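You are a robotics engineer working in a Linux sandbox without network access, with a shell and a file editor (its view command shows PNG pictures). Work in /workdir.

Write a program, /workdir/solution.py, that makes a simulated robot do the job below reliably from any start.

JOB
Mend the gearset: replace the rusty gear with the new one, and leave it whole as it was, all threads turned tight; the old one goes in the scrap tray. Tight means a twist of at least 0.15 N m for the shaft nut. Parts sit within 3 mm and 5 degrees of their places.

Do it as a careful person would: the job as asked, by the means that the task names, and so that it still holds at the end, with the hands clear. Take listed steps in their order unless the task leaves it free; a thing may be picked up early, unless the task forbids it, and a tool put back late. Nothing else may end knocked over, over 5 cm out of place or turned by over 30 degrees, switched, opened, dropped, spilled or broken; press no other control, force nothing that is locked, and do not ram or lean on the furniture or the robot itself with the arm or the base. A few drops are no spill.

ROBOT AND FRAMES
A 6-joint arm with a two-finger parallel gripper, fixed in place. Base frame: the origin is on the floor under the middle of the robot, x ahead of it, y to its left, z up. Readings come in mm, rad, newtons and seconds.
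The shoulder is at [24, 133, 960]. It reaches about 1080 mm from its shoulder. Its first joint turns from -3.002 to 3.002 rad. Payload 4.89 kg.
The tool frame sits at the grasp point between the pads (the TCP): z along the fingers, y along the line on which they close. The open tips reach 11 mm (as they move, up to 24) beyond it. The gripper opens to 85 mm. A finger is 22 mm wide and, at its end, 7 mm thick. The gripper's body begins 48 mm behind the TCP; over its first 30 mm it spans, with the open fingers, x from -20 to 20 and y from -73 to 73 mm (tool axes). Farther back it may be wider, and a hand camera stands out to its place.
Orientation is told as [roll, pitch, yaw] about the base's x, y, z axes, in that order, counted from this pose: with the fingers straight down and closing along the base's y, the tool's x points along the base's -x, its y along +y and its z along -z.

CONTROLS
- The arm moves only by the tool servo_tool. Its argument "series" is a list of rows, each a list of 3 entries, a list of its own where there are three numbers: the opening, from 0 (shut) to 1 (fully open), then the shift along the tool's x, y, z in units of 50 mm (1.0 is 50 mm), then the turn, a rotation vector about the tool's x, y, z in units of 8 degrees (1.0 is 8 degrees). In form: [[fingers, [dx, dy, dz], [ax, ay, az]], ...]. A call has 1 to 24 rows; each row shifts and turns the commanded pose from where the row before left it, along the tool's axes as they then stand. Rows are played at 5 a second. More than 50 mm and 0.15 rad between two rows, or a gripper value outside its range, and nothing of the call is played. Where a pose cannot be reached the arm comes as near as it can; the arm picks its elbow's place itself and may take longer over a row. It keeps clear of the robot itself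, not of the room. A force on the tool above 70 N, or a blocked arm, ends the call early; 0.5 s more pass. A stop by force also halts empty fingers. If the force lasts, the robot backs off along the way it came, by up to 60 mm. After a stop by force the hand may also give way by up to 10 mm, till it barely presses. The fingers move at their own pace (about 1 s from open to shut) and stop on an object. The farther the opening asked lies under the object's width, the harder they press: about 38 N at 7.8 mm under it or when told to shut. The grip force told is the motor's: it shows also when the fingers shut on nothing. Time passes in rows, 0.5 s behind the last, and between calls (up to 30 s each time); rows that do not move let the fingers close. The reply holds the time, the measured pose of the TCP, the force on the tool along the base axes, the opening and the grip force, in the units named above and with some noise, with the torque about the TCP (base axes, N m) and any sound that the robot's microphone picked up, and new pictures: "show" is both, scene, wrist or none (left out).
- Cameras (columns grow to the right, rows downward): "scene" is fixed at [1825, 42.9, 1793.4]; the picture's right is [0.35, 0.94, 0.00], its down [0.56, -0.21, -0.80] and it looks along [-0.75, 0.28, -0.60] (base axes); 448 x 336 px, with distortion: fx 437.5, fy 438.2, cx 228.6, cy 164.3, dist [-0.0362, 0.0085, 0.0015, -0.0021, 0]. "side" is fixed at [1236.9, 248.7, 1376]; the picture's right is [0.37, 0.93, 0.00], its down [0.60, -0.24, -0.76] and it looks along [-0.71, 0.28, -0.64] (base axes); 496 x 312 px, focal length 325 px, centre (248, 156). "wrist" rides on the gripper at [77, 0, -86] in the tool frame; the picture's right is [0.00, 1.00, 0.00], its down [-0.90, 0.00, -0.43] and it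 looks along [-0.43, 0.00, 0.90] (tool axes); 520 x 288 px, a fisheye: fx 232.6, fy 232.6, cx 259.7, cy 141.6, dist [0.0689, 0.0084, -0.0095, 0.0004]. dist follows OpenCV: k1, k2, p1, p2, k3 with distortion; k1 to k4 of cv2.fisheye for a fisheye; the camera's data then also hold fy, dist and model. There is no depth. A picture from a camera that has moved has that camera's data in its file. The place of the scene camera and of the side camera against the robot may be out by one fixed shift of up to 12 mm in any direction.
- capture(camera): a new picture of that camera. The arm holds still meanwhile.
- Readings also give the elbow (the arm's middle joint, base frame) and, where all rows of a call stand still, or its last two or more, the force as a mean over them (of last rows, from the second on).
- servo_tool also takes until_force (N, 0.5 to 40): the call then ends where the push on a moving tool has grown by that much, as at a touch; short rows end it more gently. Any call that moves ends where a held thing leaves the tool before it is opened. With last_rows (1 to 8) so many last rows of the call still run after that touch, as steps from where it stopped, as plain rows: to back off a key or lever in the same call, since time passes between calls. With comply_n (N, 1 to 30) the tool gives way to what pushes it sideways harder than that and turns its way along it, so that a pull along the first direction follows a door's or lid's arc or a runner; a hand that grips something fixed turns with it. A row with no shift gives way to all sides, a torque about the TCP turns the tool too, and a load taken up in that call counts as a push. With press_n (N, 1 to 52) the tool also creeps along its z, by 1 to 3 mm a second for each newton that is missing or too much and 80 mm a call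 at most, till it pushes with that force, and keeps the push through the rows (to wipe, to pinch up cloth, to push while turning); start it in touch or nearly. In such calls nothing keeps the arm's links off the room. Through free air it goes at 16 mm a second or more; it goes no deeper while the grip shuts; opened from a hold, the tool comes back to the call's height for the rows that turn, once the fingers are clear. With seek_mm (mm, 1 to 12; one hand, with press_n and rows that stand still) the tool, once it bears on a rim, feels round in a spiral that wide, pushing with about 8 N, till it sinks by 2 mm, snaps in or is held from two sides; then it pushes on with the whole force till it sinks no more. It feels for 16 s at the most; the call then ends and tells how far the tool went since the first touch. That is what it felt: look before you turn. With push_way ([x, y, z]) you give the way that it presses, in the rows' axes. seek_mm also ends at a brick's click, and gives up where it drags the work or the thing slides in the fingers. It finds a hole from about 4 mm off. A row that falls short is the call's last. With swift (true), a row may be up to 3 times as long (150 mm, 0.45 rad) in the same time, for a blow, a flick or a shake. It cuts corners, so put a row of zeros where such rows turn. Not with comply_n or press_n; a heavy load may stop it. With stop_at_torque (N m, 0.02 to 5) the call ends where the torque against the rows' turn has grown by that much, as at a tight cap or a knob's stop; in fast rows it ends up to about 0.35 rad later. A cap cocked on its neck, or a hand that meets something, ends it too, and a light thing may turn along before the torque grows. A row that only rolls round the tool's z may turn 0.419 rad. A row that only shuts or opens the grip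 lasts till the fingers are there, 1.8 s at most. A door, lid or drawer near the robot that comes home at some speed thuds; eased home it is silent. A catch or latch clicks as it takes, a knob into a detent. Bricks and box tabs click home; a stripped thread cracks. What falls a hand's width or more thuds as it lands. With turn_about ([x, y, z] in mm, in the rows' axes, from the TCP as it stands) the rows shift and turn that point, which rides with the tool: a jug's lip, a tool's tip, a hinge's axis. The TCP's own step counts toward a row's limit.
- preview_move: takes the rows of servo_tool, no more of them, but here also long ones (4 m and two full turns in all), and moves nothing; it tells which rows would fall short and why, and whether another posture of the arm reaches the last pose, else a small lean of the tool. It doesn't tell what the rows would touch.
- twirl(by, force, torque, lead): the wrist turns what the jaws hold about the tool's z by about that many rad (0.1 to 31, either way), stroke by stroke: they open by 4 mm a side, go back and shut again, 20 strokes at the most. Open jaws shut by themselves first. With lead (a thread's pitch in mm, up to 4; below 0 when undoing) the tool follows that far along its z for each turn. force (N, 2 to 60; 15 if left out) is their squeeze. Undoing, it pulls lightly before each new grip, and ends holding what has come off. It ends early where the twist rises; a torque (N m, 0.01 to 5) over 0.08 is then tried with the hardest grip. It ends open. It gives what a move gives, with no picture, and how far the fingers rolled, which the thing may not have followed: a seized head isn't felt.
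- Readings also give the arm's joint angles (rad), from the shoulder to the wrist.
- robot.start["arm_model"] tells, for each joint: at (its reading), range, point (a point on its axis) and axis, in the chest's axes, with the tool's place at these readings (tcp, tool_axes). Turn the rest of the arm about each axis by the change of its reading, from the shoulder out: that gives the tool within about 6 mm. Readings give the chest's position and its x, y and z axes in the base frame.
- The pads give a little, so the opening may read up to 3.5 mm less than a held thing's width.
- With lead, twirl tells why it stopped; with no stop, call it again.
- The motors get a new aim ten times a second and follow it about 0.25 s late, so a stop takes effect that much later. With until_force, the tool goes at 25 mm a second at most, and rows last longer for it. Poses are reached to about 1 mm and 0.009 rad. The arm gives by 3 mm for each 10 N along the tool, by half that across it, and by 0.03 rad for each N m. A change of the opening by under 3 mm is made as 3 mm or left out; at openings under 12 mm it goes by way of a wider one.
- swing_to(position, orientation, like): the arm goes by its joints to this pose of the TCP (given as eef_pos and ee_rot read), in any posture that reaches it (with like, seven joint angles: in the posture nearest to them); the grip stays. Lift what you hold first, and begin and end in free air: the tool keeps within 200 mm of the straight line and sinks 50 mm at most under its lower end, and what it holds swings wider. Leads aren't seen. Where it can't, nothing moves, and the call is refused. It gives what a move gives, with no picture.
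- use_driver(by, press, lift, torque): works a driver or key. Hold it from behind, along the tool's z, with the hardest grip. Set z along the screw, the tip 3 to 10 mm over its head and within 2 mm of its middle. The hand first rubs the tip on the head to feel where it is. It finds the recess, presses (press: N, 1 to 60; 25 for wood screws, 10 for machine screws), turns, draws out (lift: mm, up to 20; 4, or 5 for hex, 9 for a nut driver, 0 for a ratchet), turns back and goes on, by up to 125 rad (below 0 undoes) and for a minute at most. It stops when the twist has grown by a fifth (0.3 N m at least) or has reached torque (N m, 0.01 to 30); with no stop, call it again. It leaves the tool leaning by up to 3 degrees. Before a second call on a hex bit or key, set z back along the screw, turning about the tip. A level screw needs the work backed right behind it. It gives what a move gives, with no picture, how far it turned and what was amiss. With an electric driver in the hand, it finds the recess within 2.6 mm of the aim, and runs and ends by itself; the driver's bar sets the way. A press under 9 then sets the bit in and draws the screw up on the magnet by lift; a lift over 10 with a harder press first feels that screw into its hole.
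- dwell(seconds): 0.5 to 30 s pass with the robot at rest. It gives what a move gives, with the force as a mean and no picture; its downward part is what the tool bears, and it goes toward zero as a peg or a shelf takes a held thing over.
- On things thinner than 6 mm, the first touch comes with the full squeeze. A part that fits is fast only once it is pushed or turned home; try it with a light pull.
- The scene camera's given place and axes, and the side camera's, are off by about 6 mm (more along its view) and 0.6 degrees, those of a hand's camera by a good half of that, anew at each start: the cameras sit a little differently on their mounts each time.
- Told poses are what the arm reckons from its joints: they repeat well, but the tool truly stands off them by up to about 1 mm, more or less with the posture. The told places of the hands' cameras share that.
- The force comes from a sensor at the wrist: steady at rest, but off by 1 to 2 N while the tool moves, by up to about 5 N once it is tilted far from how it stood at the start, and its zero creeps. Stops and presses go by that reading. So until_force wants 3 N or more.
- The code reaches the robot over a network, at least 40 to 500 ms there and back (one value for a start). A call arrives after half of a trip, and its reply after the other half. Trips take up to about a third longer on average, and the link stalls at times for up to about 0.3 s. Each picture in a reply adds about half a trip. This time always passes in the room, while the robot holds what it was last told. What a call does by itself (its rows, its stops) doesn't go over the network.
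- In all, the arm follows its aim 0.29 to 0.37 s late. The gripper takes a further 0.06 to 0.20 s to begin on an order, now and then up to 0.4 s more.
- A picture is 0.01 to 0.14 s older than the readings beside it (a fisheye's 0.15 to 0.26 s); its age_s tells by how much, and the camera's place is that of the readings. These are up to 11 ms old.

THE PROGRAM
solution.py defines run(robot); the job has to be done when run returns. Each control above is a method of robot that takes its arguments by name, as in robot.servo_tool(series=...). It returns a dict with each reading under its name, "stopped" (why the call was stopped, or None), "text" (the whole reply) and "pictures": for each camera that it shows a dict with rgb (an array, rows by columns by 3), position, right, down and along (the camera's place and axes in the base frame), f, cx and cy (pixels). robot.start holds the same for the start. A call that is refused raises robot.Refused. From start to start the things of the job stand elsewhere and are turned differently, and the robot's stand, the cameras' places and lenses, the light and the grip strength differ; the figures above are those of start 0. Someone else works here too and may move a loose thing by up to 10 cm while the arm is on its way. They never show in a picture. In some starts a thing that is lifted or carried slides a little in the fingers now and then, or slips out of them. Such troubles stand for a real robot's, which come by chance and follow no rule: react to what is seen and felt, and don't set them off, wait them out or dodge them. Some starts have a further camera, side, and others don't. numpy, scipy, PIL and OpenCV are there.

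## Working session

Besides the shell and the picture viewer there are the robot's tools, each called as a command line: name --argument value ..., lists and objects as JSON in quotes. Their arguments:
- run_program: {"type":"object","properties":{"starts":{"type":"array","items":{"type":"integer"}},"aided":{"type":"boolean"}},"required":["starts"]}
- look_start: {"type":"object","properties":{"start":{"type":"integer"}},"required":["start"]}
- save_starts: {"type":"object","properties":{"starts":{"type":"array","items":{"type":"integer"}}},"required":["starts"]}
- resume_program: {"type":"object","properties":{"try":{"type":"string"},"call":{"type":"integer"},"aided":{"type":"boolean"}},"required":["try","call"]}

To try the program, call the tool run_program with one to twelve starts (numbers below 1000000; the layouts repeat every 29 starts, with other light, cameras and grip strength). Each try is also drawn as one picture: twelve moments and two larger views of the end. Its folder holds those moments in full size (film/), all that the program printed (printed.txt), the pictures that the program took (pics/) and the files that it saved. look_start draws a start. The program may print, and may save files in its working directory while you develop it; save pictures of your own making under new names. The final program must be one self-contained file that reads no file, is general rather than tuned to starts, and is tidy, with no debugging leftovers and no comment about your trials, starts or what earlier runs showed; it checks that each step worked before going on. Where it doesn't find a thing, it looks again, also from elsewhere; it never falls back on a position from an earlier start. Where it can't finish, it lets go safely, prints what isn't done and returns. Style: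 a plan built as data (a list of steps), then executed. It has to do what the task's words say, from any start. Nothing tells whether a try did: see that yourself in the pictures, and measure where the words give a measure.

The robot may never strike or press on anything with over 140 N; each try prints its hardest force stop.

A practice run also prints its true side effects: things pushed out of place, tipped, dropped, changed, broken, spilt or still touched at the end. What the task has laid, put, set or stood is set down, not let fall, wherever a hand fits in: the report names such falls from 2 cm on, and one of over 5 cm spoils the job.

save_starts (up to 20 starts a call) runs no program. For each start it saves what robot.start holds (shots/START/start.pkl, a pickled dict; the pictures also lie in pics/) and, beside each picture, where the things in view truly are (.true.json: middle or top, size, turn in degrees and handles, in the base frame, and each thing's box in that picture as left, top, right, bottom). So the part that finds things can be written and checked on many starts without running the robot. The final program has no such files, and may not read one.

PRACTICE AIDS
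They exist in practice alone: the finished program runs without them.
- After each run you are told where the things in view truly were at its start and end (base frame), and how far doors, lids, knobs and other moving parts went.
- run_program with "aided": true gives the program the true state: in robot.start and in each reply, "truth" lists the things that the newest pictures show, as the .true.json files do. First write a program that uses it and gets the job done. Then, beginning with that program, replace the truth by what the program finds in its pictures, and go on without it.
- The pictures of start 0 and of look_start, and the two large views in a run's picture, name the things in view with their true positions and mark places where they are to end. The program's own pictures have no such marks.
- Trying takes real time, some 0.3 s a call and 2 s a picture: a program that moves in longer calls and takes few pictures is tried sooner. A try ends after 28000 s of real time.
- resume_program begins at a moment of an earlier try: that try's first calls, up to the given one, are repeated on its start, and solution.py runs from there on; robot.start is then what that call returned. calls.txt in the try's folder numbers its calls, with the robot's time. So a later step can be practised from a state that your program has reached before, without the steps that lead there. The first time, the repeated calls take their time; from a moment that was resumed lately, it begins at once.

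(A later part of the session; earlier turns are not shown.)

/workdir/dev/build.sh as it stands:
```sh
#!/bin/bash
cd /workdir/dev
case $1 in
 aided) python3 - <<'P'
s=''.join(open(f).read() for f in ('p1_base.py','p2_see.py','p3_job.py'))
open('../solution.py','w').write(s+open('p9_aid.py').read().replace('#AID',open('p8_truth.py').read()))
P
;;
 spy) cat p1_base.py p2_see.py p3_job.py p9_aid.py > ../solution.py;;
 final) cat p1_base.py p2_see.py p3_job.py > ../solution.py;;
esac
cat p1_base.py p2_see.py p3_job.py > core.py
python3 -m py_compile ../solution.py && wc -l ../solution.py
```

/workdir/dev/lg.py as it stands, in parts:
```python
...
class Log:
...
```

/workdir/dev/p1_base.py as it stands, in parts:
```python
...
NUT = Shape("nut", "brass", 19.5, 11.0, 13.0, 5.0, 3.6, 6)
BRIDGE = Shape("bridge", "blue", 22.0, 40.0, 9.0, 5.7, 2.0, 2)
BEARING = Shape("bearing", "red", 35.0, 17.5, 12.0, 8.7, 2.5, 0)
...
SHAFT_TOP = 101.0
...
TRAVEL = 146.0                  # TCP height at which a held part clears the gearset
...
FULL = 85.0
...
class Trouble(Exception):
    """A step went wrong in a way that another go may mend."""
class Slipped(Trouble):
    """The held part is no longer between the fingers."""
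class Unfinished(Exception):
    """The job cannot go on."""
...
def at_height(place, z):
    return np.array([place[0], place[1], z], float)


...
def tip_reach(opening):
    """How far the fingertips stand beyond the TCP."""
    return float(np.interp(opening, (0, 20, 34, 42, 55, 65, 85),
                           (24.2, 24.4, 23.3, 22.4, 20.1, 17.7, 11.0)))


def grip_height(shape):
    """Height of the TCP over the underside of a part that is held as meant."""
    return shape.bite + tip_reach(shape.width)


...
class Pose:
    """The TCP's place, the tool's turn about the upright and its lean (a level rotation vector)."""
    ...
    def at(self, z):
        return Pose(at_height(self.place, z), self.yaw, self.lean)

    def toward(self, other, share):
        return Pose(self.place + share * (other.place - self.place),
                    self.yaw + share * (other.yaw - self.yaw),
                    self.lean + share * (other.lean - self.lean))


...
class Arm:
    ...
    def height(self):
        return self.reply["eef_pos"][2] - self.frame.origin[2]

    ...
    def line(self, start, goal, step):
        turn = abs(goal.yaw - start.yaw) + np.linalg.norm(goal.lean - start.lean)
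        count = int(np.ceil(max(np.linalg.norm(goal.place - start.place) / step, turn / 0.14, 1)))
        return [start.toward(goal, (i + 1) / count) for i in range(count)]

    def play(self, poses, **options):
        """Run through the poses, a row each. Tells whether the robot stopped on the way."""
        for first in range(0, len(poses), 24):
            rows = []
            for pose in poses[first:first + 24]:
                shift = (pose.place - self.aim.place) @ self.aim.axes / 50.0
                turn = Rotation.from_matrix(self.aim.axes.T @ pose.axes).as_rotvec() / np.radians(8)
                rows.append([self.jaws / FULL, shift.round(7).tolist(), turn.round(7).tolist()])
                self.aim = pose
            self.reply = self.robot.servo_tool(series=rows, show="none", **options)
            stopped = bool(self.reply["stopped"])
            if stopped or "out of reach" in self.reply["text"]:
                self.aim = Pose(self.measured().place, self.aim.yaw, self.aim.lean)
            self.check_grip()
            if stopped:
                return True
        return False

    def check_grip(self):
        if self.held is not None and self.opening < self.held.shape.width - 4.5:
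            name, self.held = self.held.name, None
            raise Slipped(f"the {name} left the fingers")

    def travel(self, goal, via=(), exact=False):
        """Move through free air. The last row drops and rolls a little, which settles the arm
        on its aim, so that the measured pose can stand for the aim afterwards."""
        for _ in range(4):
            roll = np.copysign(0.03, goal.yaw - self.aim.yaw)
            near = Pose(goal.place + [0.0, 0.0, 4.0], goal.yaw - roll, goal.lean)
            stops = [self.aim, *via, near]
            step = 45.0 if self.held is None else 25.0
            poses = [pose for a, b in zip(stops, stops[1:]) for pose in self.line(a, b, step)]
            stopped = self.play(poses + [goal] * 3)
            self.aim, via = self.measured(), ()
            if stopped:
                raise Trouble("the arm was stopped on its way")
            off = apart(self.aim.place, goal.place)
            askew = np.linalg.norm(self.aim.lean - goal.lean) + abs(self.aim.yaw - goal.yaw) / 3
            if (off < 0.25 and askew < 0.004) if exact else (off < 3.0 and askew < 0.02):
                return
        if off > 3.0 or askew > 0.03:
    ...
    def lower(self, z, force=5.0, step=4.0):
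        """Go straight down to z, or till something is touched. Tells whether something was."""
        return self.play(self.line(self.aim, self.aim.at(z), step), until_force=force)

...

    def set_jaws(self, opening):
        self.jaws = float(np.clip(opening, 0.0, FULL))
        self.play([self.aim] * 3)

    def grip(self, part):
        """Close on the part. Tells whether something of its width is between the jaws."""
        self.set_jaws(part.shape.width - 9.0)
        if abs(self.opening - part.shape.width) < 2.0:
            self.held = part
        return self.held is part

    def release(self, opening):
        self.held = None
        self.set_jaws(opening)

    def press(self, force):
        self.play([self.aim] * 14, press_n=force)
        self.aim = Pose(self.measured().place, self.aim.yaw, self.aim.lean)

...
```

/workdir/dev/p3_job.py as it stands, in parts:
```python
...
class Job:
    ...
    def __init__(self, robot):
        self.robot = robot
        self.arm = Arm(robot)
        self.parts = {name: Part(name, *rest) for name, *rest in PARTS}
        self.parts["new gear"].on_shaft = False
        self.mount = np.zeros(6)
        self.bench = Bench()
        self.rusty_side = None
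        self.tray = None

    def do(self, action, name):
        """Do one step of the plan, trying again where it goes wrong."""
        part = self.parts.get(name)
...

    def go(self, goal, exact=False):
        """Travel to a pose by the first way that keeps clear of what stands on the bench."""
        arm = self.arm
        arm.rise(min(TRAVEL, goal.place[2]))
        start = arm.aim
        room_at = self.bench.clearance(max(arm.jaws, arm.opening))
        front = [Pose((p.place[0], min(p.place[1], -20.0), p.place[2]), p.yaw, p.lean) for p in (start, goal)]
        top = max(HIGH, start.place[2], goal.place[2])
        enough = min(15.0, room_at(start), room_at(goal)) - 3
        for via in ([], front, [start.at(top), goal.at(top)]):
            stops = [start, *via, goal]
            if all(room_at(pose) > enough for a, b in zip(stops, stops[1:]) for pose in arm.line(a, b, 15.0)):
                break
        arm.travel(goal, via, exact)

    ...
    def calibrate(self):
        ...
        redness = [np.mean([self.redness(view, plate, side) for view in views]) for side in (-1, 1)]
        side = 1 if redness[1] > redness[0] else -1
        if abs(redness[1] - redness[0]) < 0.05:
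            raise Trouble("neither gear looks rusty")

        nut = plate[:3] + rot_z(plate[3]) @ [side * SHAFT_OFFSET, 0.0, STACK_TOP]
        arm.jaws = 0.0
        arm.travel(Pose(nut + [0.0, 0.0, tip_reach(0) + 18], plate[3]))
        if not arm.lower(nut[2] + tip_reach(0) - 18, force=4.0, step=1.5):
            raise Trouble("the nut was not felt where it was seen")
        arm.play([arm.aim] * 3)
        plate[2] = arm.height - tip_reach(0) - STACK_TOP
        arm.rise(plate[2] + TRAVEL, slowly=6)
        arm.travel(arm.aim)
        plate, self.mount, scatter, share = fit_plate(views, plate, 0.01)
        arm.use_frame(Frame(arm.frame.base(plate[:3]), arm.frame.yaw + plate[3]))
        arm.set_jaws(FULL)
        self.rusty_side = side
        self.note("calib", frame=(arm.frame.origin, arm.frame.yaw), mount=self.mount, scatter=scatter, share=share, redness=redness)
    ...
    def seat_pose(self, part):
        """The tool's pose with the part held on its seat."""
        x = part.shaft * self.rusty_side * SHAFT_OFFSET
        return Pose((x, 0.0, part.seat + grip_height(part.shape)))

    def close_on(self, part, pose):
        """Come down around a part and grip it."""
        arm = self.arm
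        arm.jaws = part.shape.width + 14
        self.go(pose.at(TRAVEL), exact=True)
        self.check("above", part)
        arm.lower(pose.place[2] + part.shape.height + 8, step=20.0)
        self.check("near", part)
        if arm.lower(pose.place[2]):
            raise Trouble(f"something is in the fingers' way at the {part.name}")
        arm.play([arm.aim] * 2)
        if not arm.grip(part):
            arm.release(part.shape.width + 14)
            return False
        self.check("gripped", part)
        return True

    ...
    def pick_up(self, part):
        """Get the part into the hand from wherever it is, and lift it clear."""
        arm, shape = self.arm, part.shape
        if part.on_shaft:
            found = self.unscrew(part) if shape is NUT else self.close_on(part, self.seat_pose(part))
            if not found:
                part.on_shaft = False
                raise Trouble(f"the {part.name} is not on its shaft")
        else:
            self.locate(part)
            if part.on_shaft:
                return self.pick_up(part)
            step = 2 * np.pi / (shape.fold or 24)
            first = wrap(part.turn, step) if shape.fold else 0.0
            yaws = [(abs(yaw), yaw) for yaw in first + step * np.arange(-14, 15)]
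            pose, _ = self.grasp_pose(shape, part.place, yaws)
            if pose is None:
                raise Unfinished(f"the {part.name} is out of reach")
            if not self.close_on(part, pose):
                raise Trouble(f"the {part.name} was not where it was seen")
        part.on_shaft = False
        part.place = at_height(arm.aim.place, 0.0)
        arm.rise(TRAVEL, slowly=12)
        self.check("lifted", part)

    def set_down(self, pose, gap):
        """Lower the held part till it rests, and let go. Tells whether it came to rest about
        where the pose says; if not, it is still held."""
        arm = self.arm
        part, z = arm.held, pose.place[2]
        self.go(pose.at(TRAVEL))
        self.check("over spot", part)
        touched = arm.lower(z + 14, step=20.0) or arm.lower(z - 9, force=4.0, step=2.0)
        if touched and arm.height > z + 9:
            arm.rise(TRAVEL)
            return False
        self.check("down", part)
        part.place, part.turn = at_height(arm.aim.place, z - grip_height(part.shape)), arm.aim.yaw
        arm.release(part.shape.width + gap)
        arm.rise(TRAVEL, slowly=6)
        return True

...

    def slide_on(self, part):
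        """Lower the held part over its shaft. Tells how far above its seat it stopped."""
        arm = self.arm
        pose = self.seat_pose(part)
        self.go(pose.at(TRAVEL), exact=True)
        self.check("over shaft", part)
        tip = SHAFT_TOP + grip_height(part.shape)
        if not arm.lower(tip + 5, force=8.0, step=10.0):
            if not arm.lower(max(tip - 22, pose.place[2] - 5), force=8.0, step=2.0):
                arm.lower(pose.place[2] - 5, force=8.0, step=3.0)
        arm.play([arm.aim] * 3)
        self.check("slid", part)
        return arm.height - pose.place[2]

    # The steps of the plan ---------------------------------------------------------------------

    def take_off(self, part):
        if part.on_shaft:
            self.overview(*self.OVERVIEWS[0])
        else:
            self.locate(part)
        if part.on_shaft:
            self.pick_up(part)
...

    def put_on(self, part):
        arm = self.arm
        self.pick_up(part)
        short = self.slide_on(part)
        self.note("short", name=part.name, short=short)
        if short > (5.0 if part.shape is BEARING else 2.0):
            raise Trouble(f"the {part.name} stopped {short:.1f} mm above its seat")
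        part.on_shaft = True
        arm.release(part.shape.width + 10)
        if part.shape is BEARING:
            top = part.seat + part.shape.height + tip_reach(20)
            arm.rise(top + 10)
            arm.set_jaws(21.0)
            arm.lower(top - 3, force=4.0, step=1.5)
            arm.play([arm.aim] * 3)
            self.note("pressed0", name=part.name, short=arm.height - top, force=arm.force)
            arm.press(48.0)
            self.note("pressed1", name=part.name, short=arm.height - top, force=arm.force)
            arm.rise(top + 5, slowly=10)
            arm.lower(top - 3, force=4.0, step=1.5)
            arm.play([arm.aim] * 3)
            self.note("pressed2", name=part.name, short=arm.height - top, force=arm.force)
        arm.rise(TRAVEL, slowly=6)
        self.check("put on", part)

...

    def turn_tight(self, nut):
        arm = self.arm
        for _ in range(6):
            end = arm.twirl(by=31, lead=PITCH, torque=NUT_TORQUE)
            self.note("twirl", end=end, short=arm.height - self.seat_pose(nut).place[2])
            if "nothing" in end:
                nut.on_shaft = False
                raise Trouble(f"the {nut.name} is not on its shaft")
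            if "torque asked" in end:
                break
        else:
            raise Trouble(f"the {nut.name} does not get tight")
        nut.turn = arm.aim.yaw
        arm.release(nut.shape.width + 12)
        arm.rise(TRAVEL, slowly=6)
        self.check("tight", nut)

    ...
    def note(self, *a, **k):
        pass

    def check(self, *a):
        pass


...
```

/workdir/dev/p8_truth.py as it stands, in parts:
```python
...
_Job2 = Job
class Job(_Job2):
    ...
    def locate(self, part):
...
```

View /workdir/runs/011_start43/film.png

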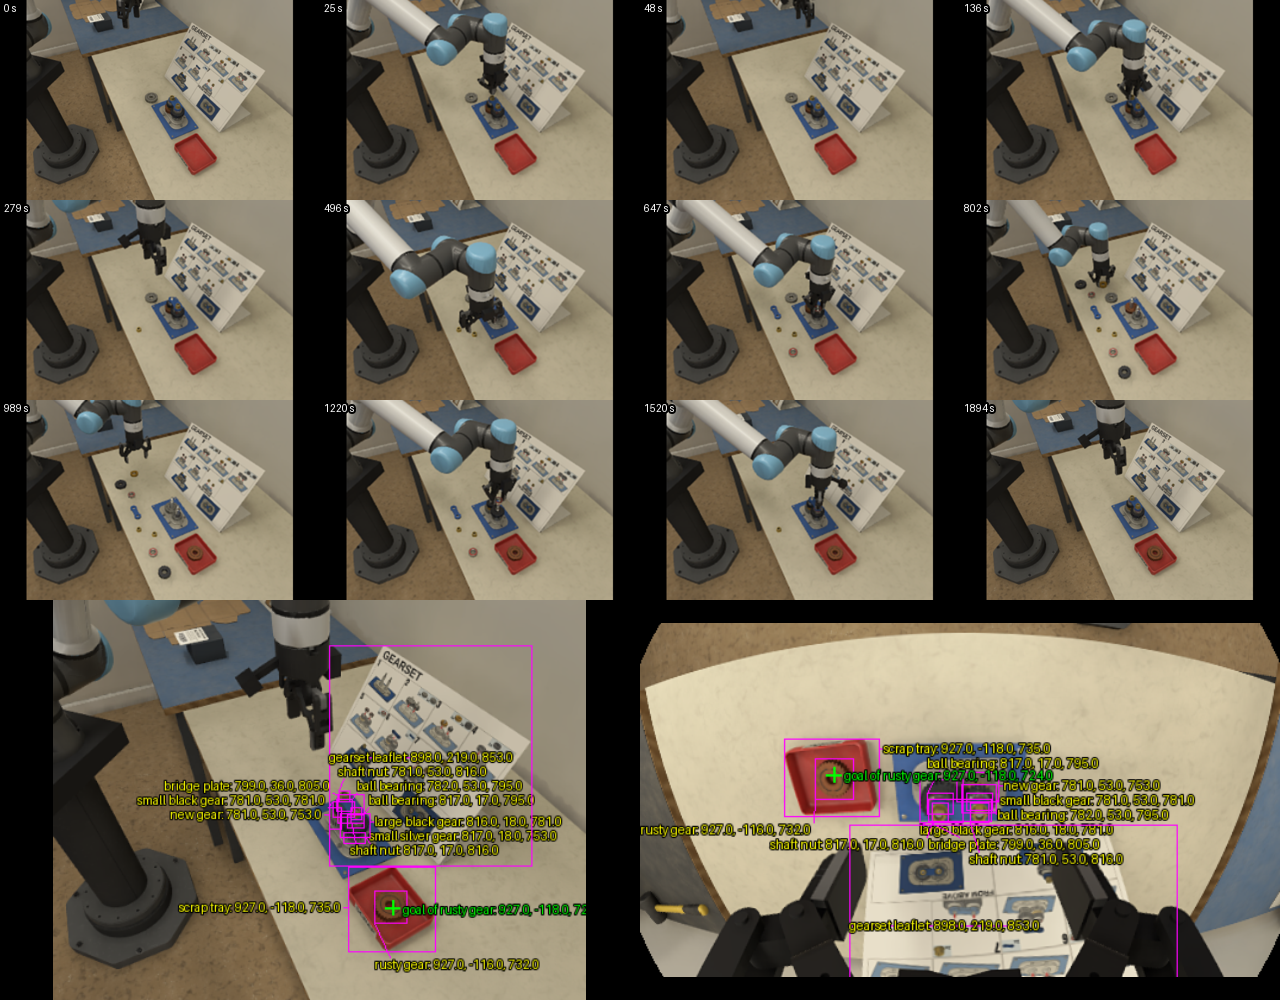

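```bash
cd /workdir/dev; python3 lg.py 011_start43; cat ../runs/014_start43/solution.py | tail -70; cat ../runs/013_start43/solution.py | sed -n '/def _run(robot):/,$p' | tail -60
```

```text
0 t0 step {'action': 'survey', 'name': None}
22 t36 calib {'frame': (array([798.9,  35.5, 720.4]), np.float64(-0.7868768503626843)), 'mount': array([ 1. ,  1.5, -2. ,  0. ,  0. , -0. ]), 'scatter': 0.2, 'share': 0.85, 'redness': [np.float64(0.41294901072978973), np.float64(0.002806489746685007)]}
35 t54 step {'action': 'take_off', 'name': 'first nut'}
60 t274 step {'action': 'take_off', 'name': 'second nut'}
85 t496 step {'action': 'take_off', 'name': 'bridge plate'}
115 t540 step {'action': 'take_off', 'name': 'first bearing'}
132 t564 trouble {'text': 'the first bearing left the fingers', 'name': 'first bearing'}
147 t582 trouble {'text': 'the first bearing left the fingers', 'name': 'first bearing'}
178 t624 step {'action': 'take_off', 'name': 'second bearing'}
209 t670 step {'action': 'take_off', 'name': 'small black gear'}
238 t714 step {'action': 'take_off', 'name': 'large black gear'}
267 t760 step {'action': 'take_off', 'name': 'synchro ring'}
298 t809 step {'action': 'scrap', 'name': 'rusty gear'}
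300 t812 traylook {}
319 t839 traylook {}
330 t864 step {'action': 'put_on', 'name': 'new gear'}
362 t912 short {'name': 'new gear', 'short': 0.36}
366 t917 step {'action': 'put_on', 'name': 'synchro ring'}
398 t964 short {'name': 'synchro ring', 'short': 25.2}
398 t964 trouble {'text': 'the synchro ring stopped 25.2 mm above its seat', 'name': 'synchro ring'}
442 t1033 short {'name': 'synchro ring', 'short': 0.3}
446 t1038 step {'action': 'put_on', 'name': 'large black gear'}
472 t1077 short {'name': 'large black gear', 'short': -0.6}
476 t1083 step {'action': 'put_on', 'name': 'small black gear'}
508 t1131 short {'name': 'small black gear', 'short': -1.02}
512 t1136 step {'action': 'put_on', 'name': 'second bearing'}
543 t1181 short {'name': 'second bearing', 'short': 3.71}
548 t1189 pressed0 {'name': 'second bearing', 'short': 3.7, 'force': array([-0.7, -0.3,  0.1])}
549 t1192 pressed1 {'name': 'second bearing', 'short': -0.1, 'force': array([-9.8, -7.1, 39. ])}
550 t1194 trouble {'text': 'the arm was stopped while lifting', 'name': 'second bearing'}
580 t1232 short {'name': 'second bearing', 'short': 4.11}
585 t1240 pressed0 {'name': 'second bearing', 'short': 3.7, 'force': array([-0.8,  0.2,  0. ])}
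586 t1243 pressed1 {'name': 'second bearing', 'short': -0.2, 'force': array([-8. , -4.6, 38.6])}
587 t1245 trouble {'text': 'the arm was stopped while lifting', 'name': 'second bearing'}
617 t1283 short {'name': 'second bearing', 'short': 4.01}
622 t1291 pressed0 {'name': 'second bearing', 'short': 3.8, 'force': array([-0.3, -0.2,  0.2])}
623 t1295 pressed1 {'name': 'second bearing', 'short': -0.2, 'force': array([-8.6, -5.6, 38.8])}
626 t1299 pressed2 {'name': 'second bearing', 'short': 0.0, 'force': array([-0.3,  0.7,  2. ])}
629 t1302 step {'action': 'put_on', 'name': 'first bearing'}
659 t1345 short {'name': 'first bearing', 'short': 4.01}
664 t1353 pressed0 {'name': 'first bearing', 'short': 4.9, 'force': array([-0.7, -0.1, -0.1])}
665 t1357 pressed1 {'name': 'first bearing', 'short': 0.1, 'force': array([-7.9, -5.5, 38.6])}
668 t1361 pressed2 {'name': 'first bearing', 'short': 0.1, 'force': array([0.2, 0.5, 1.9])}
671 t1364 step {'action': 'put_on', 'name': 'bridge plate'}
702 t1407 short {'name': 'bridge plate', 'short': -0.24}
706 t1411 step {'action': 'screw_on', 'name': 'second nut'}
737 t1453 short {'name': 'second nut', 'short': 8.91}
738 t1520 twirl {'end': '', 'short': 5.41}
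739 t1585 twirl {'end': '', 'short': 2.21}
740 t1622 twirl {'end': 'the twist at the wrist rose to the torque asked for', 'short': 1.11}
744 t1626 step {'action': 'screw_on', 'name': 'first nut'}
773 t1666 short {'name': 'first nut', 'short': 9.41}
774 t1732 twirl {'end': '', 'short': 5.31}
775 t1796 twirl {'end': '', 'short': 2.41}
776 t1833 twirl {'end': 'the twist at the wrist rose to the torque asked for', 'short': 2.01}
780 t1837 step {'action': 'tighten', 'name': 'second nut'}
786 t1860 twirl {'end': 'the twist at the wrist rose to the torque asked for', 'short': 0.21}
790 t1864 step {'action': 'tighten', 'name': 'first nut'}
796 t1886 twirl {'end': 'the twist at the wrist rose to the torque asked for', 'short': 1.01}
800 t1890 step {'action': 'withdraw', 'name': None}
    def note_loose_things(self, view):
        for p, y, t in self.true('new gear'): self.parts['new gear'].place = at_height(p, 0)
        for p, y, t in self.true('scrap tray'): self.tray = (p, y)
    def find_the_tray(self):
        self.look_at(self.tray[0], ahead=35, height=TRAVEL + 80); self.note('traylook')
        for p, y, t in self.true('scrap tray'): self.tray = (p, wrap(y, np.pi))
    def mine(self, part):
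        c = self.true(part.name)
        for o in self.parts.values():
            if o is not part and o.shape is part.shape:
                q = self.seat_pose(o).place if o.on_shaft else o.place
                c = [x for x in c if apart(x[0], q) > 8]
        return min(c, key=lambda x: apart(x[0], part.place)) if c else None
    def locate(self, part):
        self.arm.jaws = FULL
        for i in range(6):
            self.look_at(part.place, ahead=35 if part.shape is BRIDGE else 15); self.note('locate', name=part.name)
            c = self.mine(part)
            if c is None:
                for xy in self.OVERVIEWS:
                    self.overview(*xy); self.note('search', name=part.name); c = self.mine(part)
                    if c: break
                else: raise Unfinished('lost ' + part.name)
            p, y, t = c
            moved = apart(p, part.place)
            part.place = at_height(p, t['foot_top_z'][0] - self.arm.frame.origin[2]); part.turn = y
            if apart(p, self.seat_pose(part).place) < 4 and p[2] > 25:
                part.on_shaft = True; print('  back on shaft', t); return
            if moved < 8: break
            print('  found', part.name, p.round(), 'moved', round(moved), 'tilt', t['tilt'])
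        if t['tilt'] > 8: raise Unfinished('tilted %s' % t)

_run = run
def run(robot):
    try:
        _run(Spy(robot))
    except Exception:
        traceback.print_exc(); print(traceback.format_exc()[-900:])
    finally:
        pickle.dump(LOG, open('log.pkl', 'wb'))

def _run(robot):
    robot.start.setdefault('arm_model',{'point':[[60,0,0]]})
    job=Job(robot); arm=job.arm; arm.shoulder=np.array([60,0,960.]); arm.use_frame(Frame([798.8828586329533, 35.47737142824445, 720.3999854843433],-0.7868768503626843)); job.mount=np.array([1.0083500062408126, 1.5038372150516472, -1.9748499517444096, 0.004534042723370284, 0.002337361289520681, -0.001164376607818248]); job.rusty_side=-1
    job.note("calib", frame=(arm.frame.origin, arm.frame.yaw), mount=job.mount)
    job.bench.busy[:]=False; P=job.parts
    np.set_printoptions(precision=1,suppress=True)
    def st(tag,name=None):
        print(tag,arm.measured().place,'F',arm.force,'op',arm.opening,arm.reply['grip_force'],(arm.reply['stopped'] or '')[:40],*[(arm.frame.local(t['centre']),t['yaw'],t['tilt']) for t in robot.truth if t['name']==name])
    #TRUTH
    Job.check=lambda s,*a: None
    arm.release(49); arm.rise(TRAVEL)
    for n,p in (('bridge plate',(632,1,720)),('first nut',(683,-81,720)),('second nut',(751,-82,720))):
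        P[n].on_shaft=False; P[n].place=arm.frame.local(p)
    def trial(part,offs,**k):
        pose=job.seat_pose(part); top=SHAFT_TOP+grip_height(part.shape)+6; out=[]
        for o in offs:
            arm.travel(Pose(at_height(pose.place+[*o,0],top)),exact=True)
            arm.play(arm.line(arm.aim,arm.aim.at(pose.place[2]-3),2.0),**k); arm.play([arm.aim]*3)
            m=arm.measured().place-pose.place
            print(part.name[:6],o,'end',m,'F',arm.force,'op',arm.opening)
            arm.aim=arm.measured(); arm.rise(top,slowly=20)
    b=P['bridge plate']; job.pick_up(b); job.go(job.seat_pose(b).at(TRAVEL))
    trial(b,[(0,0),(1,0),(2,0),(3,0),(-1,0),(-2,0),(-3,0),(0,1),(0,2),(0,-1),(0,-2)],until_force=8)
    print('comply'); trial(b,[(1.5,0),(-1.5,0),(0,1.5)],until_force=8,comply_n=2)
    job.lay_aside(b)
    n=P['first nut']; job.pick_up(n); job.go(job.seat_pose(n).at(TRAVEL))
    trial(n,[(0,0),(1,0),(2,0),(3,0),(4,0),(-1,0),(-2,0),(-3,0),(-4,0),(0,1),(0,2),(0,3),(0,-2)],until_force=8)
    job.lay_aside(n)
    
def _run(robot):
    robot.start.setdefault('arm_model',{'point':[[60,0,0]]})
    job=Job(robot); arm=job.arm; arm.shoulder=np.array([60,0,960.]); arm.use_frame(Frame([798.8828586329533, 35.47737142824445, 720.3999854843433],-0.7868768503626843)); job.mount=np.array([1.0083500062408126, 1.5038372150516472, -1.9748499517444096, 0.004534042723370284, 0.002337361289520681, -0.001164376607818248]); job.rusty_side=-1
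    job.note("calib", frame=(arm.frame.origin, arm.frame.yaw), mount=job.mount)
    job.bench.busy[:]=False; P=job.parts
    np.set_printoptions(precision=1,suppress=True)
    def st(tag,name=None):
        print(tag,arm.measured().place,'F',arm.force,'op',arm.opening,arm.reply['grip_force'],(arm.reply['stopped'] or '')[:40],*[(arm.frame.local(t['centre']),t['yaw'],t['tilt']) for t in robot.truth if t['name']==name])
    arm.set_jaws(20)
    z0=arm.aim.place[2]; base=arm.aim
    def hold(p,n=3,**k): arm.play(arm.line(arm.aim,p,1.5)+[p]*n,**k)
    def regrip(z=z0,w=35):
        arm.set_jaws(w+12); arm.aim=arm.measured(); hold(base.at(z)); arm.set_jaws(w-12)
    def tq(): print('    T',arm.reply['ft_torque'],np.degrees(arm.reply['ee_rot']))
    print('--- twist')
    hold(base.at(z0+4.5)); st('pre','ball bearing')
    for a in (.1,.3,-.3,.3,0):
        hold(Pose(base.at(z0+4.5).place,a)); st('tw %g'%a,'ball bearing'); tq()
    print('--- rock about x')
    regrip(); hold(base.at(z0+4.5)); st('pre')
    def rock(l,dz=4.5):
        c=base.place+[0,0,dz-20]; p=Pose(c,0,l); hold(Pose(c-20*p.axes[:,2],0,l))
    for a in (.03,-.03,.06,-.06,0):
        rock((a,0)); st('rx %g'%a,'ball bearing'); tq()
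    print('--- rock about y')
    regrip(); hold(base.at(z0+4.5)); st('pre')
    for a in (.03,-.03,.06,-.06,0):
        rock((0,a)); st('ry %g'%a,'ball bearing'); tq()
    print('--- gear')
    zg=53+2.5+tip_reach(43)
    arm.set_jaws(57); regrip(zg,43); st('grip')
    for i in range(1,11):
        hold(base.at(zg+1.5*i)); st('pull','small black gear')
        if arm.reply['stopped']: break
    
```

```bash
cd /workdir/dev; cat ../runs/013_start43/printed.txt | cut -c1-220 | head -70; echo; cat ../runs/014_start43/printed.txt | cut -c1-200 | head -50; python3 - <<'E'
from lg import *
import collections,re
c=collections.Counter()
for r in ('011_start43','011_start42','013_start43','014_start43'):
    g=Log(r)
    for n,e in g.calls.items():
        s=e[4].get('stopped')
        if s: c[re.sub(r'[\d.]+','#',s)]+=1
for k,v in c.items(): print(v,k)
g=Log('011_start43')
print(g.calls[548][4]['text']); print(g.calls[550][4]['text']); print(g.calls[549][4]['text'])
E
```

```text
--- twist
pre [-24.1  -0.2  94.9] F [  0.1  -0.1 -10.4] op 34.8 31.7  (array([-25. ,  -0.3,  74.6]), -45.0, 0) (array([25.9, -0.2, 74.6]), -45.0, 0)
tw 0.1 [-24.   -0.1  95.5] F [ -1.   -0.7 -11.1] op 34.8 32.2  (array([-24.3,   0.4,  75.6]), -40.0, 0) (array([25.9, -0.2, 74.6]), -45.0, 0)
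    T [-0.06, -0.1, -0.06] [ -0.2   0.1 -39.7]
tw 0.3 [-24.    0.1  96.4] F [-1.3 -0.7 -7.8] op 34.8 32.2  (array([-24.3,   0.4,  76.6]), -28.0, 0) (array([25.9, -0.2, 74.6]), -45.0, 0)
    T [0.03, -0.11, -0.1] [ -0.2   0.1 -28.5]
tw -0.3 [-24.   -0.1  98.3] F [-1.  -0.9 -3.5] op 34.8 31.8  (array([-24.3,   0.4,  77.6]), -62.0, 1) (array([25.9, -0.2, 74.6]), -45.0, 0)
    T [0.04, -0.13, 0.09] [ -0.4  -0.2 -62.3]
tw 0.3 [-24.    0.3  99. ] F [-0.7  0.1 -0.3] op 34.8 31.9  (array([-24.3,   0.4,  78.6]), -28.0, 0) (array([25.9, -0.2, 74.6]), -45.0, 0)
    T [-0.06, -0.06, -0.06] [  0.    0.1 -28.3]
tw 0 [-24.3  -0.6  98.8] F [-0.8 -0.4 -0.3] op 34.8 31.1  (array([-25. ,  -0.3,  78.6]), -45.0, 0) (array([25.9, -0.2, 74.6]), -45.0, 0)
    T [-0.02, -0.13, 0.12] [ -0.2  -0.1 -45. ]
--- rock about x
pre [-23.8  -0.  100.6] F [-0.1 -0.2 -7.2] op 34.8 40.1 
rx 0.03 [-24.   -0.7  99.6] F [-0.3 -0.4 -0.6] op 34.8 39.4  (array([-25. ,  -0.3,  83.6]), -45.0, 1) (array([25.9, -0.2, 74.6]), -45.0, 0)
    T [0.05, -0.13, 0.02] [  1.5  -0.2 -45. ]
rx -0.03 [-24.    0.9  99.6] F [-0.3 -0.6 -1. ] op 34.8 39.7  (array([-24.3,   0.4,  82.6]), -45.0, 2) (array([25.9, -0.2, 74.6]), -45.0, 0)
    T [-0.02, -0.06, 0.03] [ -1.8   0.2 -45. ]
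rx 0.06 [-24.   -0.9 100.2] F [-0.5 -0.5 -0.5] op 34.8 39.4  (array([-24.3,   0.4,  83.6]), -45.0, 3) (array([25.9, -0.2, 74.6]), -45.0, 0)
    T [0.03, -0.13, 0.03] [  3.3  -0.2 -45. ]
rx -0.06 [-23.9   1.3  99.3] F [ 0.4 -0.5 -1.2] op 34.8 39.9  (array([-24.3,   0.4,  82.6]), -45.0, 4) (array([25.9, -0.2, 74.6]), -45.0, 0)
    T [0.09, 0.02, 0.01] [ -3.5   0.  -45. ]
rx 0 [-24.   -0.1  99.7] F [-0.1  0.1 -0.5] op 34.8 39.0  (array([-25. ,  -0.3,  83.6]), -45.0, 0) (array([25.9, -0.2, 74.6]), -45.0, 0)
    T [0.02, -0.02, 0.03] [ -0.1  -0.2 -45. ]
--- rock about y
pre [-24.   -0.3  95.7] F [  0.1   0.  -10.4] op 34.8 39.5 
ry 0.03 [-23.6  -0.2  96.1] F [  0.3  -0.9 -11. ] op 34.8 39.6  (array([-25. ,  -0.3,  78.6]), -45.0, 1) (array([25.9, -0.2, 74.6]), -45.0, 0)
    T [-0.03, -0.19, 0.03] [ -0.2   2.1 -45. ]
ry -0.03 [-25.    0.4  99.8] F [-0.1 -0.7 -1.9] op 34.8 39.5  (array([-25. ,  -0.3,  82.6]), -45.0, 2) (array([25.9, -0.2, 74.6]), -45.0, 0)
    T [0.01, -0.05, 0.03] [ -0.1  -1.3 -45. ]
ry 0.06 [-23.4   0.1  99.5] F [-0.7 -1.   0.1] op 34.8 39.4  (array([-25. ,  -0.3,  82.6]), -45.0, 3) (array([25.9, -0.2, 74.6]), -45.0, 0)
    T [0.0, -0.17, 0.03] [  0.1   3.6 -45. ]
ry -0.06 [-25.3   0.1  99.7] F [-0.3 -0.8 -1.2] op 34.8 39.6  (array([-24.3,   0.4,  82.6]), -45.0, 4) (array([25.9, -0.2, 74.6]), -45.0, 0)
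    T [0.03, -0.1, 0.02] [ -0.2  -3.1 -45. ]
ry 0 [-23.8  -0.1  99.5] F [-0.9 -0.9 -0.9] op 34.8 39.8  (array([-24.3,   0.4,  82.6]), -45.0, 0) (array([25.9, -0.2, 74.6]), -45.0, 0)
    T [0.02, -0.21, 0.03] [ -0.2   0.1 -45.1]
--- gear
grip [-24.3  -0.3  77.3] F [-0.4 -0.2  0.3] op 42.8 40.0 
pull [-24.3  -0.4  78.1] F [-0.5 -0.2 -1.1] op 42.8 39.6  (array([-25. ,  -0.3,  61.6]), -45.0, 0)
pull [-24.2  -0.1  79.7] F [-0.2 -0.2 -1.1] op 42.8 39.9  (array([-25. ,  -0.3,  62.6]), -45.0, 0)
pull [-24.3  -0.3  81.2] F [-0.5 -0.1 -1.1] op 42.8 39.7  (array([-25. ,  -0.3,  64.6]), -45.0, 0)
pull [-24.3  -0.2  82.6] F [-0.5 -0.1 -1.9] op 42.8 39.6  (array([-25. ,  -0.3,  65.6]), -45.0, 0)
pull [-24.3  -0.3  82.8] F [-0.4 -0.1 -5.3] op 42.8 39.4  (array([-25. ,  -0.3,  65.6]), -45.0, 0)
pull [-24.3  -0.2  83.1] F [-0.4 -0.4 -8.6] op 42.8 39.9  (array([-25. ,  -0.3,  66.6]), -45.0, 0)
pull [-23.8   0.1  87.2] F [-0.8 -1.  -2.2] op 42.8 39.8  (array([-24.3,   0.4,  70.6]), -45.0, 0)
pull [-24.   -0.   88.4] F [-0.4 -0.8 -2.3] op 42.8 40.2  (array([-24.3,   0.4,  71.6]), -45.0, 0)
pull [-24.    0.1  90.3] F [-0.2 -0.6 -2.2] op 42.8 40.2  (array([-24.3,   0.4,  73.6]), -45.0, 0)
pull [-23.9   0.1  91.5] F [-0.2 -0.8 -2.1] op 42.8 39.3  (array([-24.3,   0.4,  74.6]), -45.0, 0)

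solution.py:612: RuntimeWarning: overflow encountered in multiply
  return cv2.distanceTransform((~blocked).astype(np.uint8), cv2.DIST_L2, 5) * self.CELL
bridge (0, 0) end [ 0.2 -0.   0.4] F [-0.7 -1.1  4.3] op 22.0
bridge (1, 0) end [1.3 0.5 0.4] F [-0.5 -0.8  5. ] op 22.0
bridge (2, 0) end [1.8 0.1 0.6] F [-1.7 -1.4  3.9] op 22.0
bridge (3, 0) end [ 2.   0.  15.3] F [-4.1 -2.  -1.3] op 22.0
bridge (-1, 0) end [-0.4  0.   0.5] F [-0.5 -0.1 -0. ] op 22.0
bridge (-2, 0) end [-0.7 -0.3  0.4] F [ 1.8 -1.2  0.5] op 22.0
bridge (-3, 0) end [-2.1 -0.5 17.2] F [ 2.8 -0.4  0.5] op 22.0
bridge (0, 1) end [0.3 0.9 0.3] F [ 0.  -0.4 -0.1] op 22.0
bridge (0, 2) end [-0.   1.2  0.5] F [-0.  -3.7  1.1] op 22.0
bridge (0, -1) end [ 0.4 -0.7  0.3] F [-0.8  0.1  0.2] op 22.0
bridge (0, -2) end [ 0.6 -1.5  0.5] F [-0.  -0.3  0.2] op 22.0
comply
bridge (1.5, 0) end [ 1.8 -0.1  0.3] F [-0.8 -1.   3.5] op 22.0
bridge (-1.5, 0) end [-0.2  0.2  0.2] F [-0.1 -0.9  5. ] op 22.0
bridge (0, 1.5) end [0.6 1.1 0.3] F [-0.9 -2.   3.9] op 22.0
first  (0, 0) end [ 0.4 -0.   8.2] F [-0.1 -1.   0.3] op 19.6
first  (1, 0) end [ 1.  -0.1  8.3] F [ 0.1 -0.9  0.3] op 19.6
first  (2, 0) end [ 2.1 -0.1  8.7] F [-0.1 -0.2  0.1] op 19.6
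first  (3, 0) end [ 3.9 -0.2  9.6] F [ 0.2 -0.5  0.1] op 17.2
first  (4, 0) end [ 4.6 -0.3  9.7] F [-0.6 -1.2  0. ] op 17.2
first  (-1, 0) end [-1.2 -0.1 10.8] F [-0.1 -0.7  0.2] op 17.2
first  (-2, 0) end [-2.7  0.1 10.6] F [-0.4 -0.8 -0. ] op 17.2
first  (-3, 0) end [-2.9 -0.1 10.6] F [-0.2 -0.2 -0.1] op 17.2
first  (-4, 0) end [-4.1 -0.5 10.5] F [-0.2 -1.2  0.2] op 17.2
first  (0, 1) end [-0.4  0.6 10.4] F [-0.3 -0.   0.1] op 17.2
first  (0, 2) end [ 0.2  2.5 10.6] F [ 0.1 -0.3  0.1] op 16.8
first  (0, 3) end [-0.   2.8 10.5] F [-0.3 -0.4  0.1] op 16.8
first  (0, -2) end [-0.4 -2.2 10.5] F [-0.  -0.6 -0. ] op 16.8
52 stopped in row #: the force on the tool changed by as much as was asked; the commanded pose now lies on the row's line, as far along as the tool got
4 it has come off its thread and is still held
5 stopped in row #: the held thing left the tool; the commanded pose is now the measured one
4 the twist at the wrist rose to the torque asked for
t: 1188.9
eef_pos: [816.2, 18.1, 829.5]
ee_rot: [0.0, 0.002, -0.787]
force: [-0.8, 0.4, 0.2]
mean force: [-0.68, 0.29, 0.15]
ft_torque: [-0.07, -0.13, -0.02]
opening: 20.8
grip_force: 0.0
joint angles: [-0.154, 0.787, 0.0, 1.285, 2.07, 1.571, 0.634]
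elbow: [359.0, -39.0, 1259.9]
joints allow a turn about the tool's z of: [2.269, -3.665]
chest position: [-0.1, 0.2, 959.9]
chest axes: [[1.0, 0.0, 0.0], [0.0, 1.0, 0.0], [0.0, 0.0, 1.0]]
t: 1193.6
eef_pos: [818.4, 19.5, 826.0]
ee_rot: [0.005, 0.002, -0.787]
force: [-1.4, 1.7, 2.7]
ft_torque: [-0.01, -0.07, -0.06]
opening: 20.4
grip_force: 0.0
joint angles: [-0.154, 0.794, 0.0, 1.285, 2.08, 1.566, 0.634]
elbow: [361.0, -38.9, 1258.0]
joints allow a turn about the tool's z of: [2.269, -3.665]
chest position: [0.0, -0.0, 959.9]
chest axes: [[1.0, -0.0001, 0.0001], [0.0001, 1.0, 0.0], [-0.0001, 0.0, 1.0]]
stopped in row 3: the held thing left the tool; the commanded pose is now the measured one
t: 1192.4
eef_pos: [816.6, 18.3, 825.7]
ee_rot: [0.003, -0.003, -0.787]
force: [-14.9, 2.2, 48.8]
mean force: [-12.01, 1.93, 39.03]
ft_torque: [-0.01, 0.36, 0.02]
opening: 20.0
grip_force: 11.1
joint angles: [-0.154, 0.794, 0.0, 1.286, 2.084, 1.571, 0.634]
elbow: [361.0, -40.1, 1258.1]
joints allow a turn about the tool's z of: [2.269, -3.665]
chest position: [-1.4, -0.0, 960.0]
chest axes: [[1.0, 0.0, 0.0016], [0.0, 1.0, 0.0], [-0.0016, 0.0, 1.0]]
```

```bash
cd /workdir/dev; python3 - <<'E'
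import re
s=open('p1_base.py').read()
a=s.index('    def play(self, poses'); b=s.index('    def set_jaws')
s=s[:a]+'''    def play(self, poses, **options):
        """Run through the poses, a row each. Tells whether the robot stopped on the way."""
        for first in range(0, len(poses), 24):
            rows = []
            for pose in poses[first:first + 24]:
                shift = (pose.place - self.aim.place) @ self.aim.axes / 50.0
                turn = Rotation.from_matrix(self.aim.axes.T @ pose.axes).as_rotvec() / np.radians(8)
                rows.append([self.jaws / FULL, shift.round(7).tolist(), turn.round(7).tolist()])
                self.aim = pose
            self.reply = self.robot.servo_tool(series=rows, show="none", **options)
            stop = self.reply["stopped"] or ""
            if "row's line" in stop:
                self.aim = self.aim.at(self.height)
            elif stop or "out of reach" in self.reply["text"]:
                self.aim = self.measured()
            self.check_grip()
            if stop:
                return True
        return False

    def check_grip(self):
        if self.held is not None and self.opening < self.held.shape.width - 4.5:
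            name, self.held = self.held.name, None
            raise Slipped(f"the {name} left the fingers")

    def rest(self):
        """Stand still for a moment, so that the force is read as a mean."""
        self.play([self.aim] * 3)

    def travel(self, goal, via=()):
        """Move through free air. The last row drops and rolls a little, which settles the arm
        on its aim, so that the measured pose can correct the reckoned one."""
        for _ in range(3):
            roll = np.copysign(0.03, goal.yaw - self.aim.yaw)
            near = Pose(goal.place + [0.0, 0.0, 4.0], goal.yaw - roll, goal.lean)
            stops = [self.aim, *via, near]
            step = 45.0 if self.held is None else 25.0
            poses = [pose for a, b in zip(stops, stops[1:]) for pose in self.line(a, b, step)]
            if self.play(poses + [goal] * 3):
                raise Trouble("the arm was stopped on its way")
            measured, via = self.measured(), ()
            off = np.linalg.norm(measured.place - goal.place)
            askew = np.linalg.norm(measured.lean - goal.lean) + abs(measured.yaw - goal.yaw) / 2
            close = off < 1.0 and askew < 0.012
            self.aim = self.aim.toward(measured, 0.3 if close else 0.8)
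            if close:
                return
        if off > 3.0 or askew > 0.03:
            raise Trouble("the arm did not get where it was sent")

    def feel(self, z, force=5.0, step=4.0):
        """Go straight up or down to z, or till something resists. Tells whether something did."""
        return self.play(self.line(self.aim, self.aim.at(z), step), until_force=force)

    def rise(self, z, slowly=0.0):
        """Go straight up to z, the first stretch slowly."""
        for _ in range(3):
            if z <= self.aim.place[2]:
                return
            eased = self.aim.at(min(z, self.aim.place[2] + slowly))
            if not self.play(self.line(self.aim, eased, 3.0) + self.line(eased, self.aim.at(z), 20.0)):
                return
        raise Trouble("the arm was stopped while lifting")

'''+s[b:]
s=s.replace('''        self.jaws = float(np.clip(opening, 0.0, FULL))
        self.play([self.aim] * 3)''','''        self.jaws = float(np.clip(opening, 0.0, FULL))
        self.rest()''')
open('p1_base.py','w').write(s)

s=open('p2_see.py').read()
s=s.replace("return cv2.distanceTransform((~blocked).astype(np.uint8), cv2.DIST_L2, 5) * self.CELL",
"return np.minimum(cv2.distanceTransform((~blocked).astype(np.uint8), cv2.DIST_L2, 5), 500) * self.CELL")
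open('p2_see.py','w').write(s)

s=open('p3_job.py').read()
s=s.replace('arm.lower(','arm.feel(').replace(', exact=True','').replace('def go(self, goal, exact=False)','def go(self, goal)').replace('arm.travel(goal, via, exact)','arm.travel(goal, via)')
s=s.replace('arm.play([arm.aim] * 3)','arm.rest()').replace('arm.play([arm.aim] * 2)','arm.rest()')
s=s.replace('''        part.on_shaft = False
        part.place = at_height(arm.aim.place, 0.0)
        arm.rise(TRAVEL, slowly=12)
''','''        part.place = at_height(arm.aim.place, 0.0)
        if part.on_shaft and shape is not NUT:
            if not self.slide(SHAFT_TOP + grip_height(shape) + 3, 1.5):
                arm.release(shape.width + 14)
                raise Trouble(f"the {part.name} sticks on its shaft")
        part.on_shaft = False
        arm.rise(TRAVEL, slowly=12)
''')
s=s.replace('''        if touched and arm.height > z + 9:''','''        if not touched or arm.height > z + 9:''')
a=s.index('    def slide_on'); b=s.index('    # The steps of the plan')
s=s[:a]+'''    def slide(self, z, margin):
        """Slide the held part along its shaft to within a margin of the height z. Where it binds,
        give way to the side and twist it to and fro. Tells whether it got there."""
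        arm = self.arm
        way = np.sign(z - arm.height)
        swings = [0.0] if arm.held.shape is BRIDGE else [0.0, 0.3, -0.3, 0.3, 0.0]
        idle = 0
        while arm.feel(z, force=8.0, step=2.5) and abs(z - arm.height) > margin:
            arm.rest()
            before = arm.height
            aside = np.clip(0.15 * (arm.force - self.free_force), -1.0, 1.0)
            place = at_height(arm.aim.place + aside, before + 4.0 * way)
            stops = [arm.aim] + [Pose(place, arm.aim.yaw + swing) for swing in swings]
            arm.play([pose for a, b in zip(stops, stops[1:]) for pose in arm.line(a, b, 1.5)] + stops[-1:] * 3)
            self.note("bound", name=arm.held.name, before=before, after=arm.height, aside=aside, force=arm.force)
            idle += way * (arm.height - before) < 1.0
            arm.play([arm.aim.at(arm.height)] * 2)
            if idle > 3:
                return False
        return True

    def thread_on(self, part, margin):
        """Lower the held part over its shaft, to within a margin of its seat."""
        arm = self.arm
        pose = self.seat_pose(part)
        self.go(pose.at(TRAVEL))
        self.free_force = arm.force
        self.check("over shaft", part)
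        tip = SHAFT_TOP + grip_height(part.shape)
        stopped = arm.feel(tip + 5, force=8.0, step=10.0)
        if part.shape is NUT:
            good = not stopped and arm.feel(pose.place[2], force=6.0, step=2.0) and arm.height < pose.place[2] + margin
        else:
            good = not (stopped or arm.feel(tip - 6, force=6.0, step=2.0)) and self.slide(pose.place[2] - 3, margin + 3)
        arm.rest()
        self.check("slid", part)
        self.note("short", name=part.name, short=arm.height - pose.place[2])
        if not good:
            raise Trouble(f"the {part.name} stopped {arm.height - pose.place[2]:.1f} mm above its seat")
        part.on_shaft = True

    def press_home(self, part):
        """Press on the part with the fingertips, and feel whether its top is at the right height."""
        arm = self.arm
        opening = {BRIDGE: 0.0, BEARING: 21.0}.get(part.shape, 25.0)
        top = part.seat + part.shape.height + tip_reach(opening)
        arm.rise(top + 12)
        arm.set_jaws(opening)
        for force in (48.0 if part.shape is BEARING else None, 52.0, 52.0):
            touched = arm.feel(top - 4, force=4.0, step=1.5)
            if touched and force:
                self.note("pressed0", name=part.name, short=arm.height - top)
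                arm.press(force)
                arm.rise(top + 6, slowly=10)
                touched = arm.feel(top - 4, force=4.0, step=1.5)
            arm.rest()
            short = arm.height - top
            self.note("pressed", name=part.name, short=short)
            arm.rise(arm.height + 5, slowly=5)
            if not touched or short < 1.2:
                break
        if not touched or abs(short) > 1.5:
            raise Trouble(f"the {part.name} is not felt on its seat")

'''+s[b:]
a=s.index('    def put_on'); b=s.index('    def turn_tight')
s=s[:a]+'''    def put_on(self, part):
        self.pick_up(part)
        self.thread_on(part, 6.0 if part.shape is BEARING else 2.0)
        self.arm.release(part.shape.width + 10)
        self.press_home(part)
        self.arm.rise(TRAVEL)
        self.check("put on", part)

    def screw_on(self, nut):
        self.pick_up(nut)
        self.thread_on(nut, 10.0)
        self.turn_tight(nut)

'''+s[b:]
s=s.replace('''        arm.rest()
        if not arm.grip(part):''','''        arm.rest()
        self.free_force = arm.force
        if not arm.grip(part):''')
s=s.replace('''        self.tray = None

''','''        self.tray = None
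        self.free_force = np.zeros(3)

''',1)
open('p3_job.py','w').write(s)

s=open('p8_truth.py').read()
s=s.replace("        if t['tilt'] > 8: raise Unfinished('tilted %s' % t)\n","""        part.tilt = t['tilt']
        if t['tilt'] > 8: print('  tilted', part.name, t['tilt'], p.round())
    def pick_up(self, part):
        if not part.on_shaft and getattr(part, 'tilt', 0) > 8:
            self.locate(part)
            if part.tilt > 8: raise Unfinished('tilted')
        return _Job2.pick_up(self, part)
""")
open('p8_truth.py','w').write(s)
E
grep -n "def pick_up" -A32 p3_job.py; ./build.sh aided
```

```text
248:    def pick_up(self, part):
249-        """Get the part into the hand from wherever it is, and lift it clear."""
250-        arm, shape = self.arm, part.shape
251-        if part.on_shaft:
252-            found = self.unscrew(part) if shape is NUT else self.close_on(part, self.seat_pose(part))
253-            if not found:
254-                part.on_shaft = False
255-                raise Trouble(f"the {part.name} is not on its shaft")
256-        else:
257-            self.locate(part)
258-            if part.on_shaft:
259-                return self.pick_up(part)
260-            step = 2 * np.pi / (shape.fold or 24)
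261-            first = wrap(part.turn, step) if shape.fold else 0.0
262-            yaws = [(abs(yaw), yaw) for yaw in first + step * np.arange(-14, 15)]
263-            pose, _ = self.grasp_pose(shape, part.place, yaws)
264-            if pose is None:
265-                raise Unfinished(f"the {part.name} is out of reach")
266-            if not self.close_on(part, pose):
267-                raise Trouble(f"the {part.name} was not where it was seen")
268-        part.place = at_height(arm.aim.place, 0.0)
269-        if part.on_shaft and shape is not NUT:
270-            if not self.slide(SHAFT_TOP + grip_height(shape) + 3, 1.5):
271-                arm.release(shape.width + 14)
272-                raise Trouble(f"the {part.name} sticks on its shaft")
273-        part.on_shaft = False
274-        arm.rise(TRAVEL, slowly=12)
275-        self.check("lifted", part)
276-
277-    def set_down(self, pose, gap):
278-        """Lower the held part till it rests, and let go. Tells whether it came to rest about
279-        where the pose says; if not, it is still held."""
280-        arm = self.arm
1219 ../solution.py
```

```bash
cd /workdir/dev; python3 - <<'E'
s=open('p1_base.py').read()
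s=s.replace('''            name, self.held = self.held.name, None
            raise Slipped(f"the {name} left the fingers")''','''            part, self.held = self.held, None
            part.place = at_height(self.aim.place, 0.0)
            raise Slipped(f"the {part.name} left the fingers")''')
open('p1_base.py','w').write(s)
s=open('p3_job.py').read()
s=s.replace('''        if part.on_shaft:
            found = self.unscrew''','''        if part.on_shaft:
            part.place = at_height(self.seat_pose(part).place, 0.0)
            found = self.unscrew''')
open('p3_job.py','w').write(s)
E
./build.sh aided
```

```text
1221 ../solution.py
```

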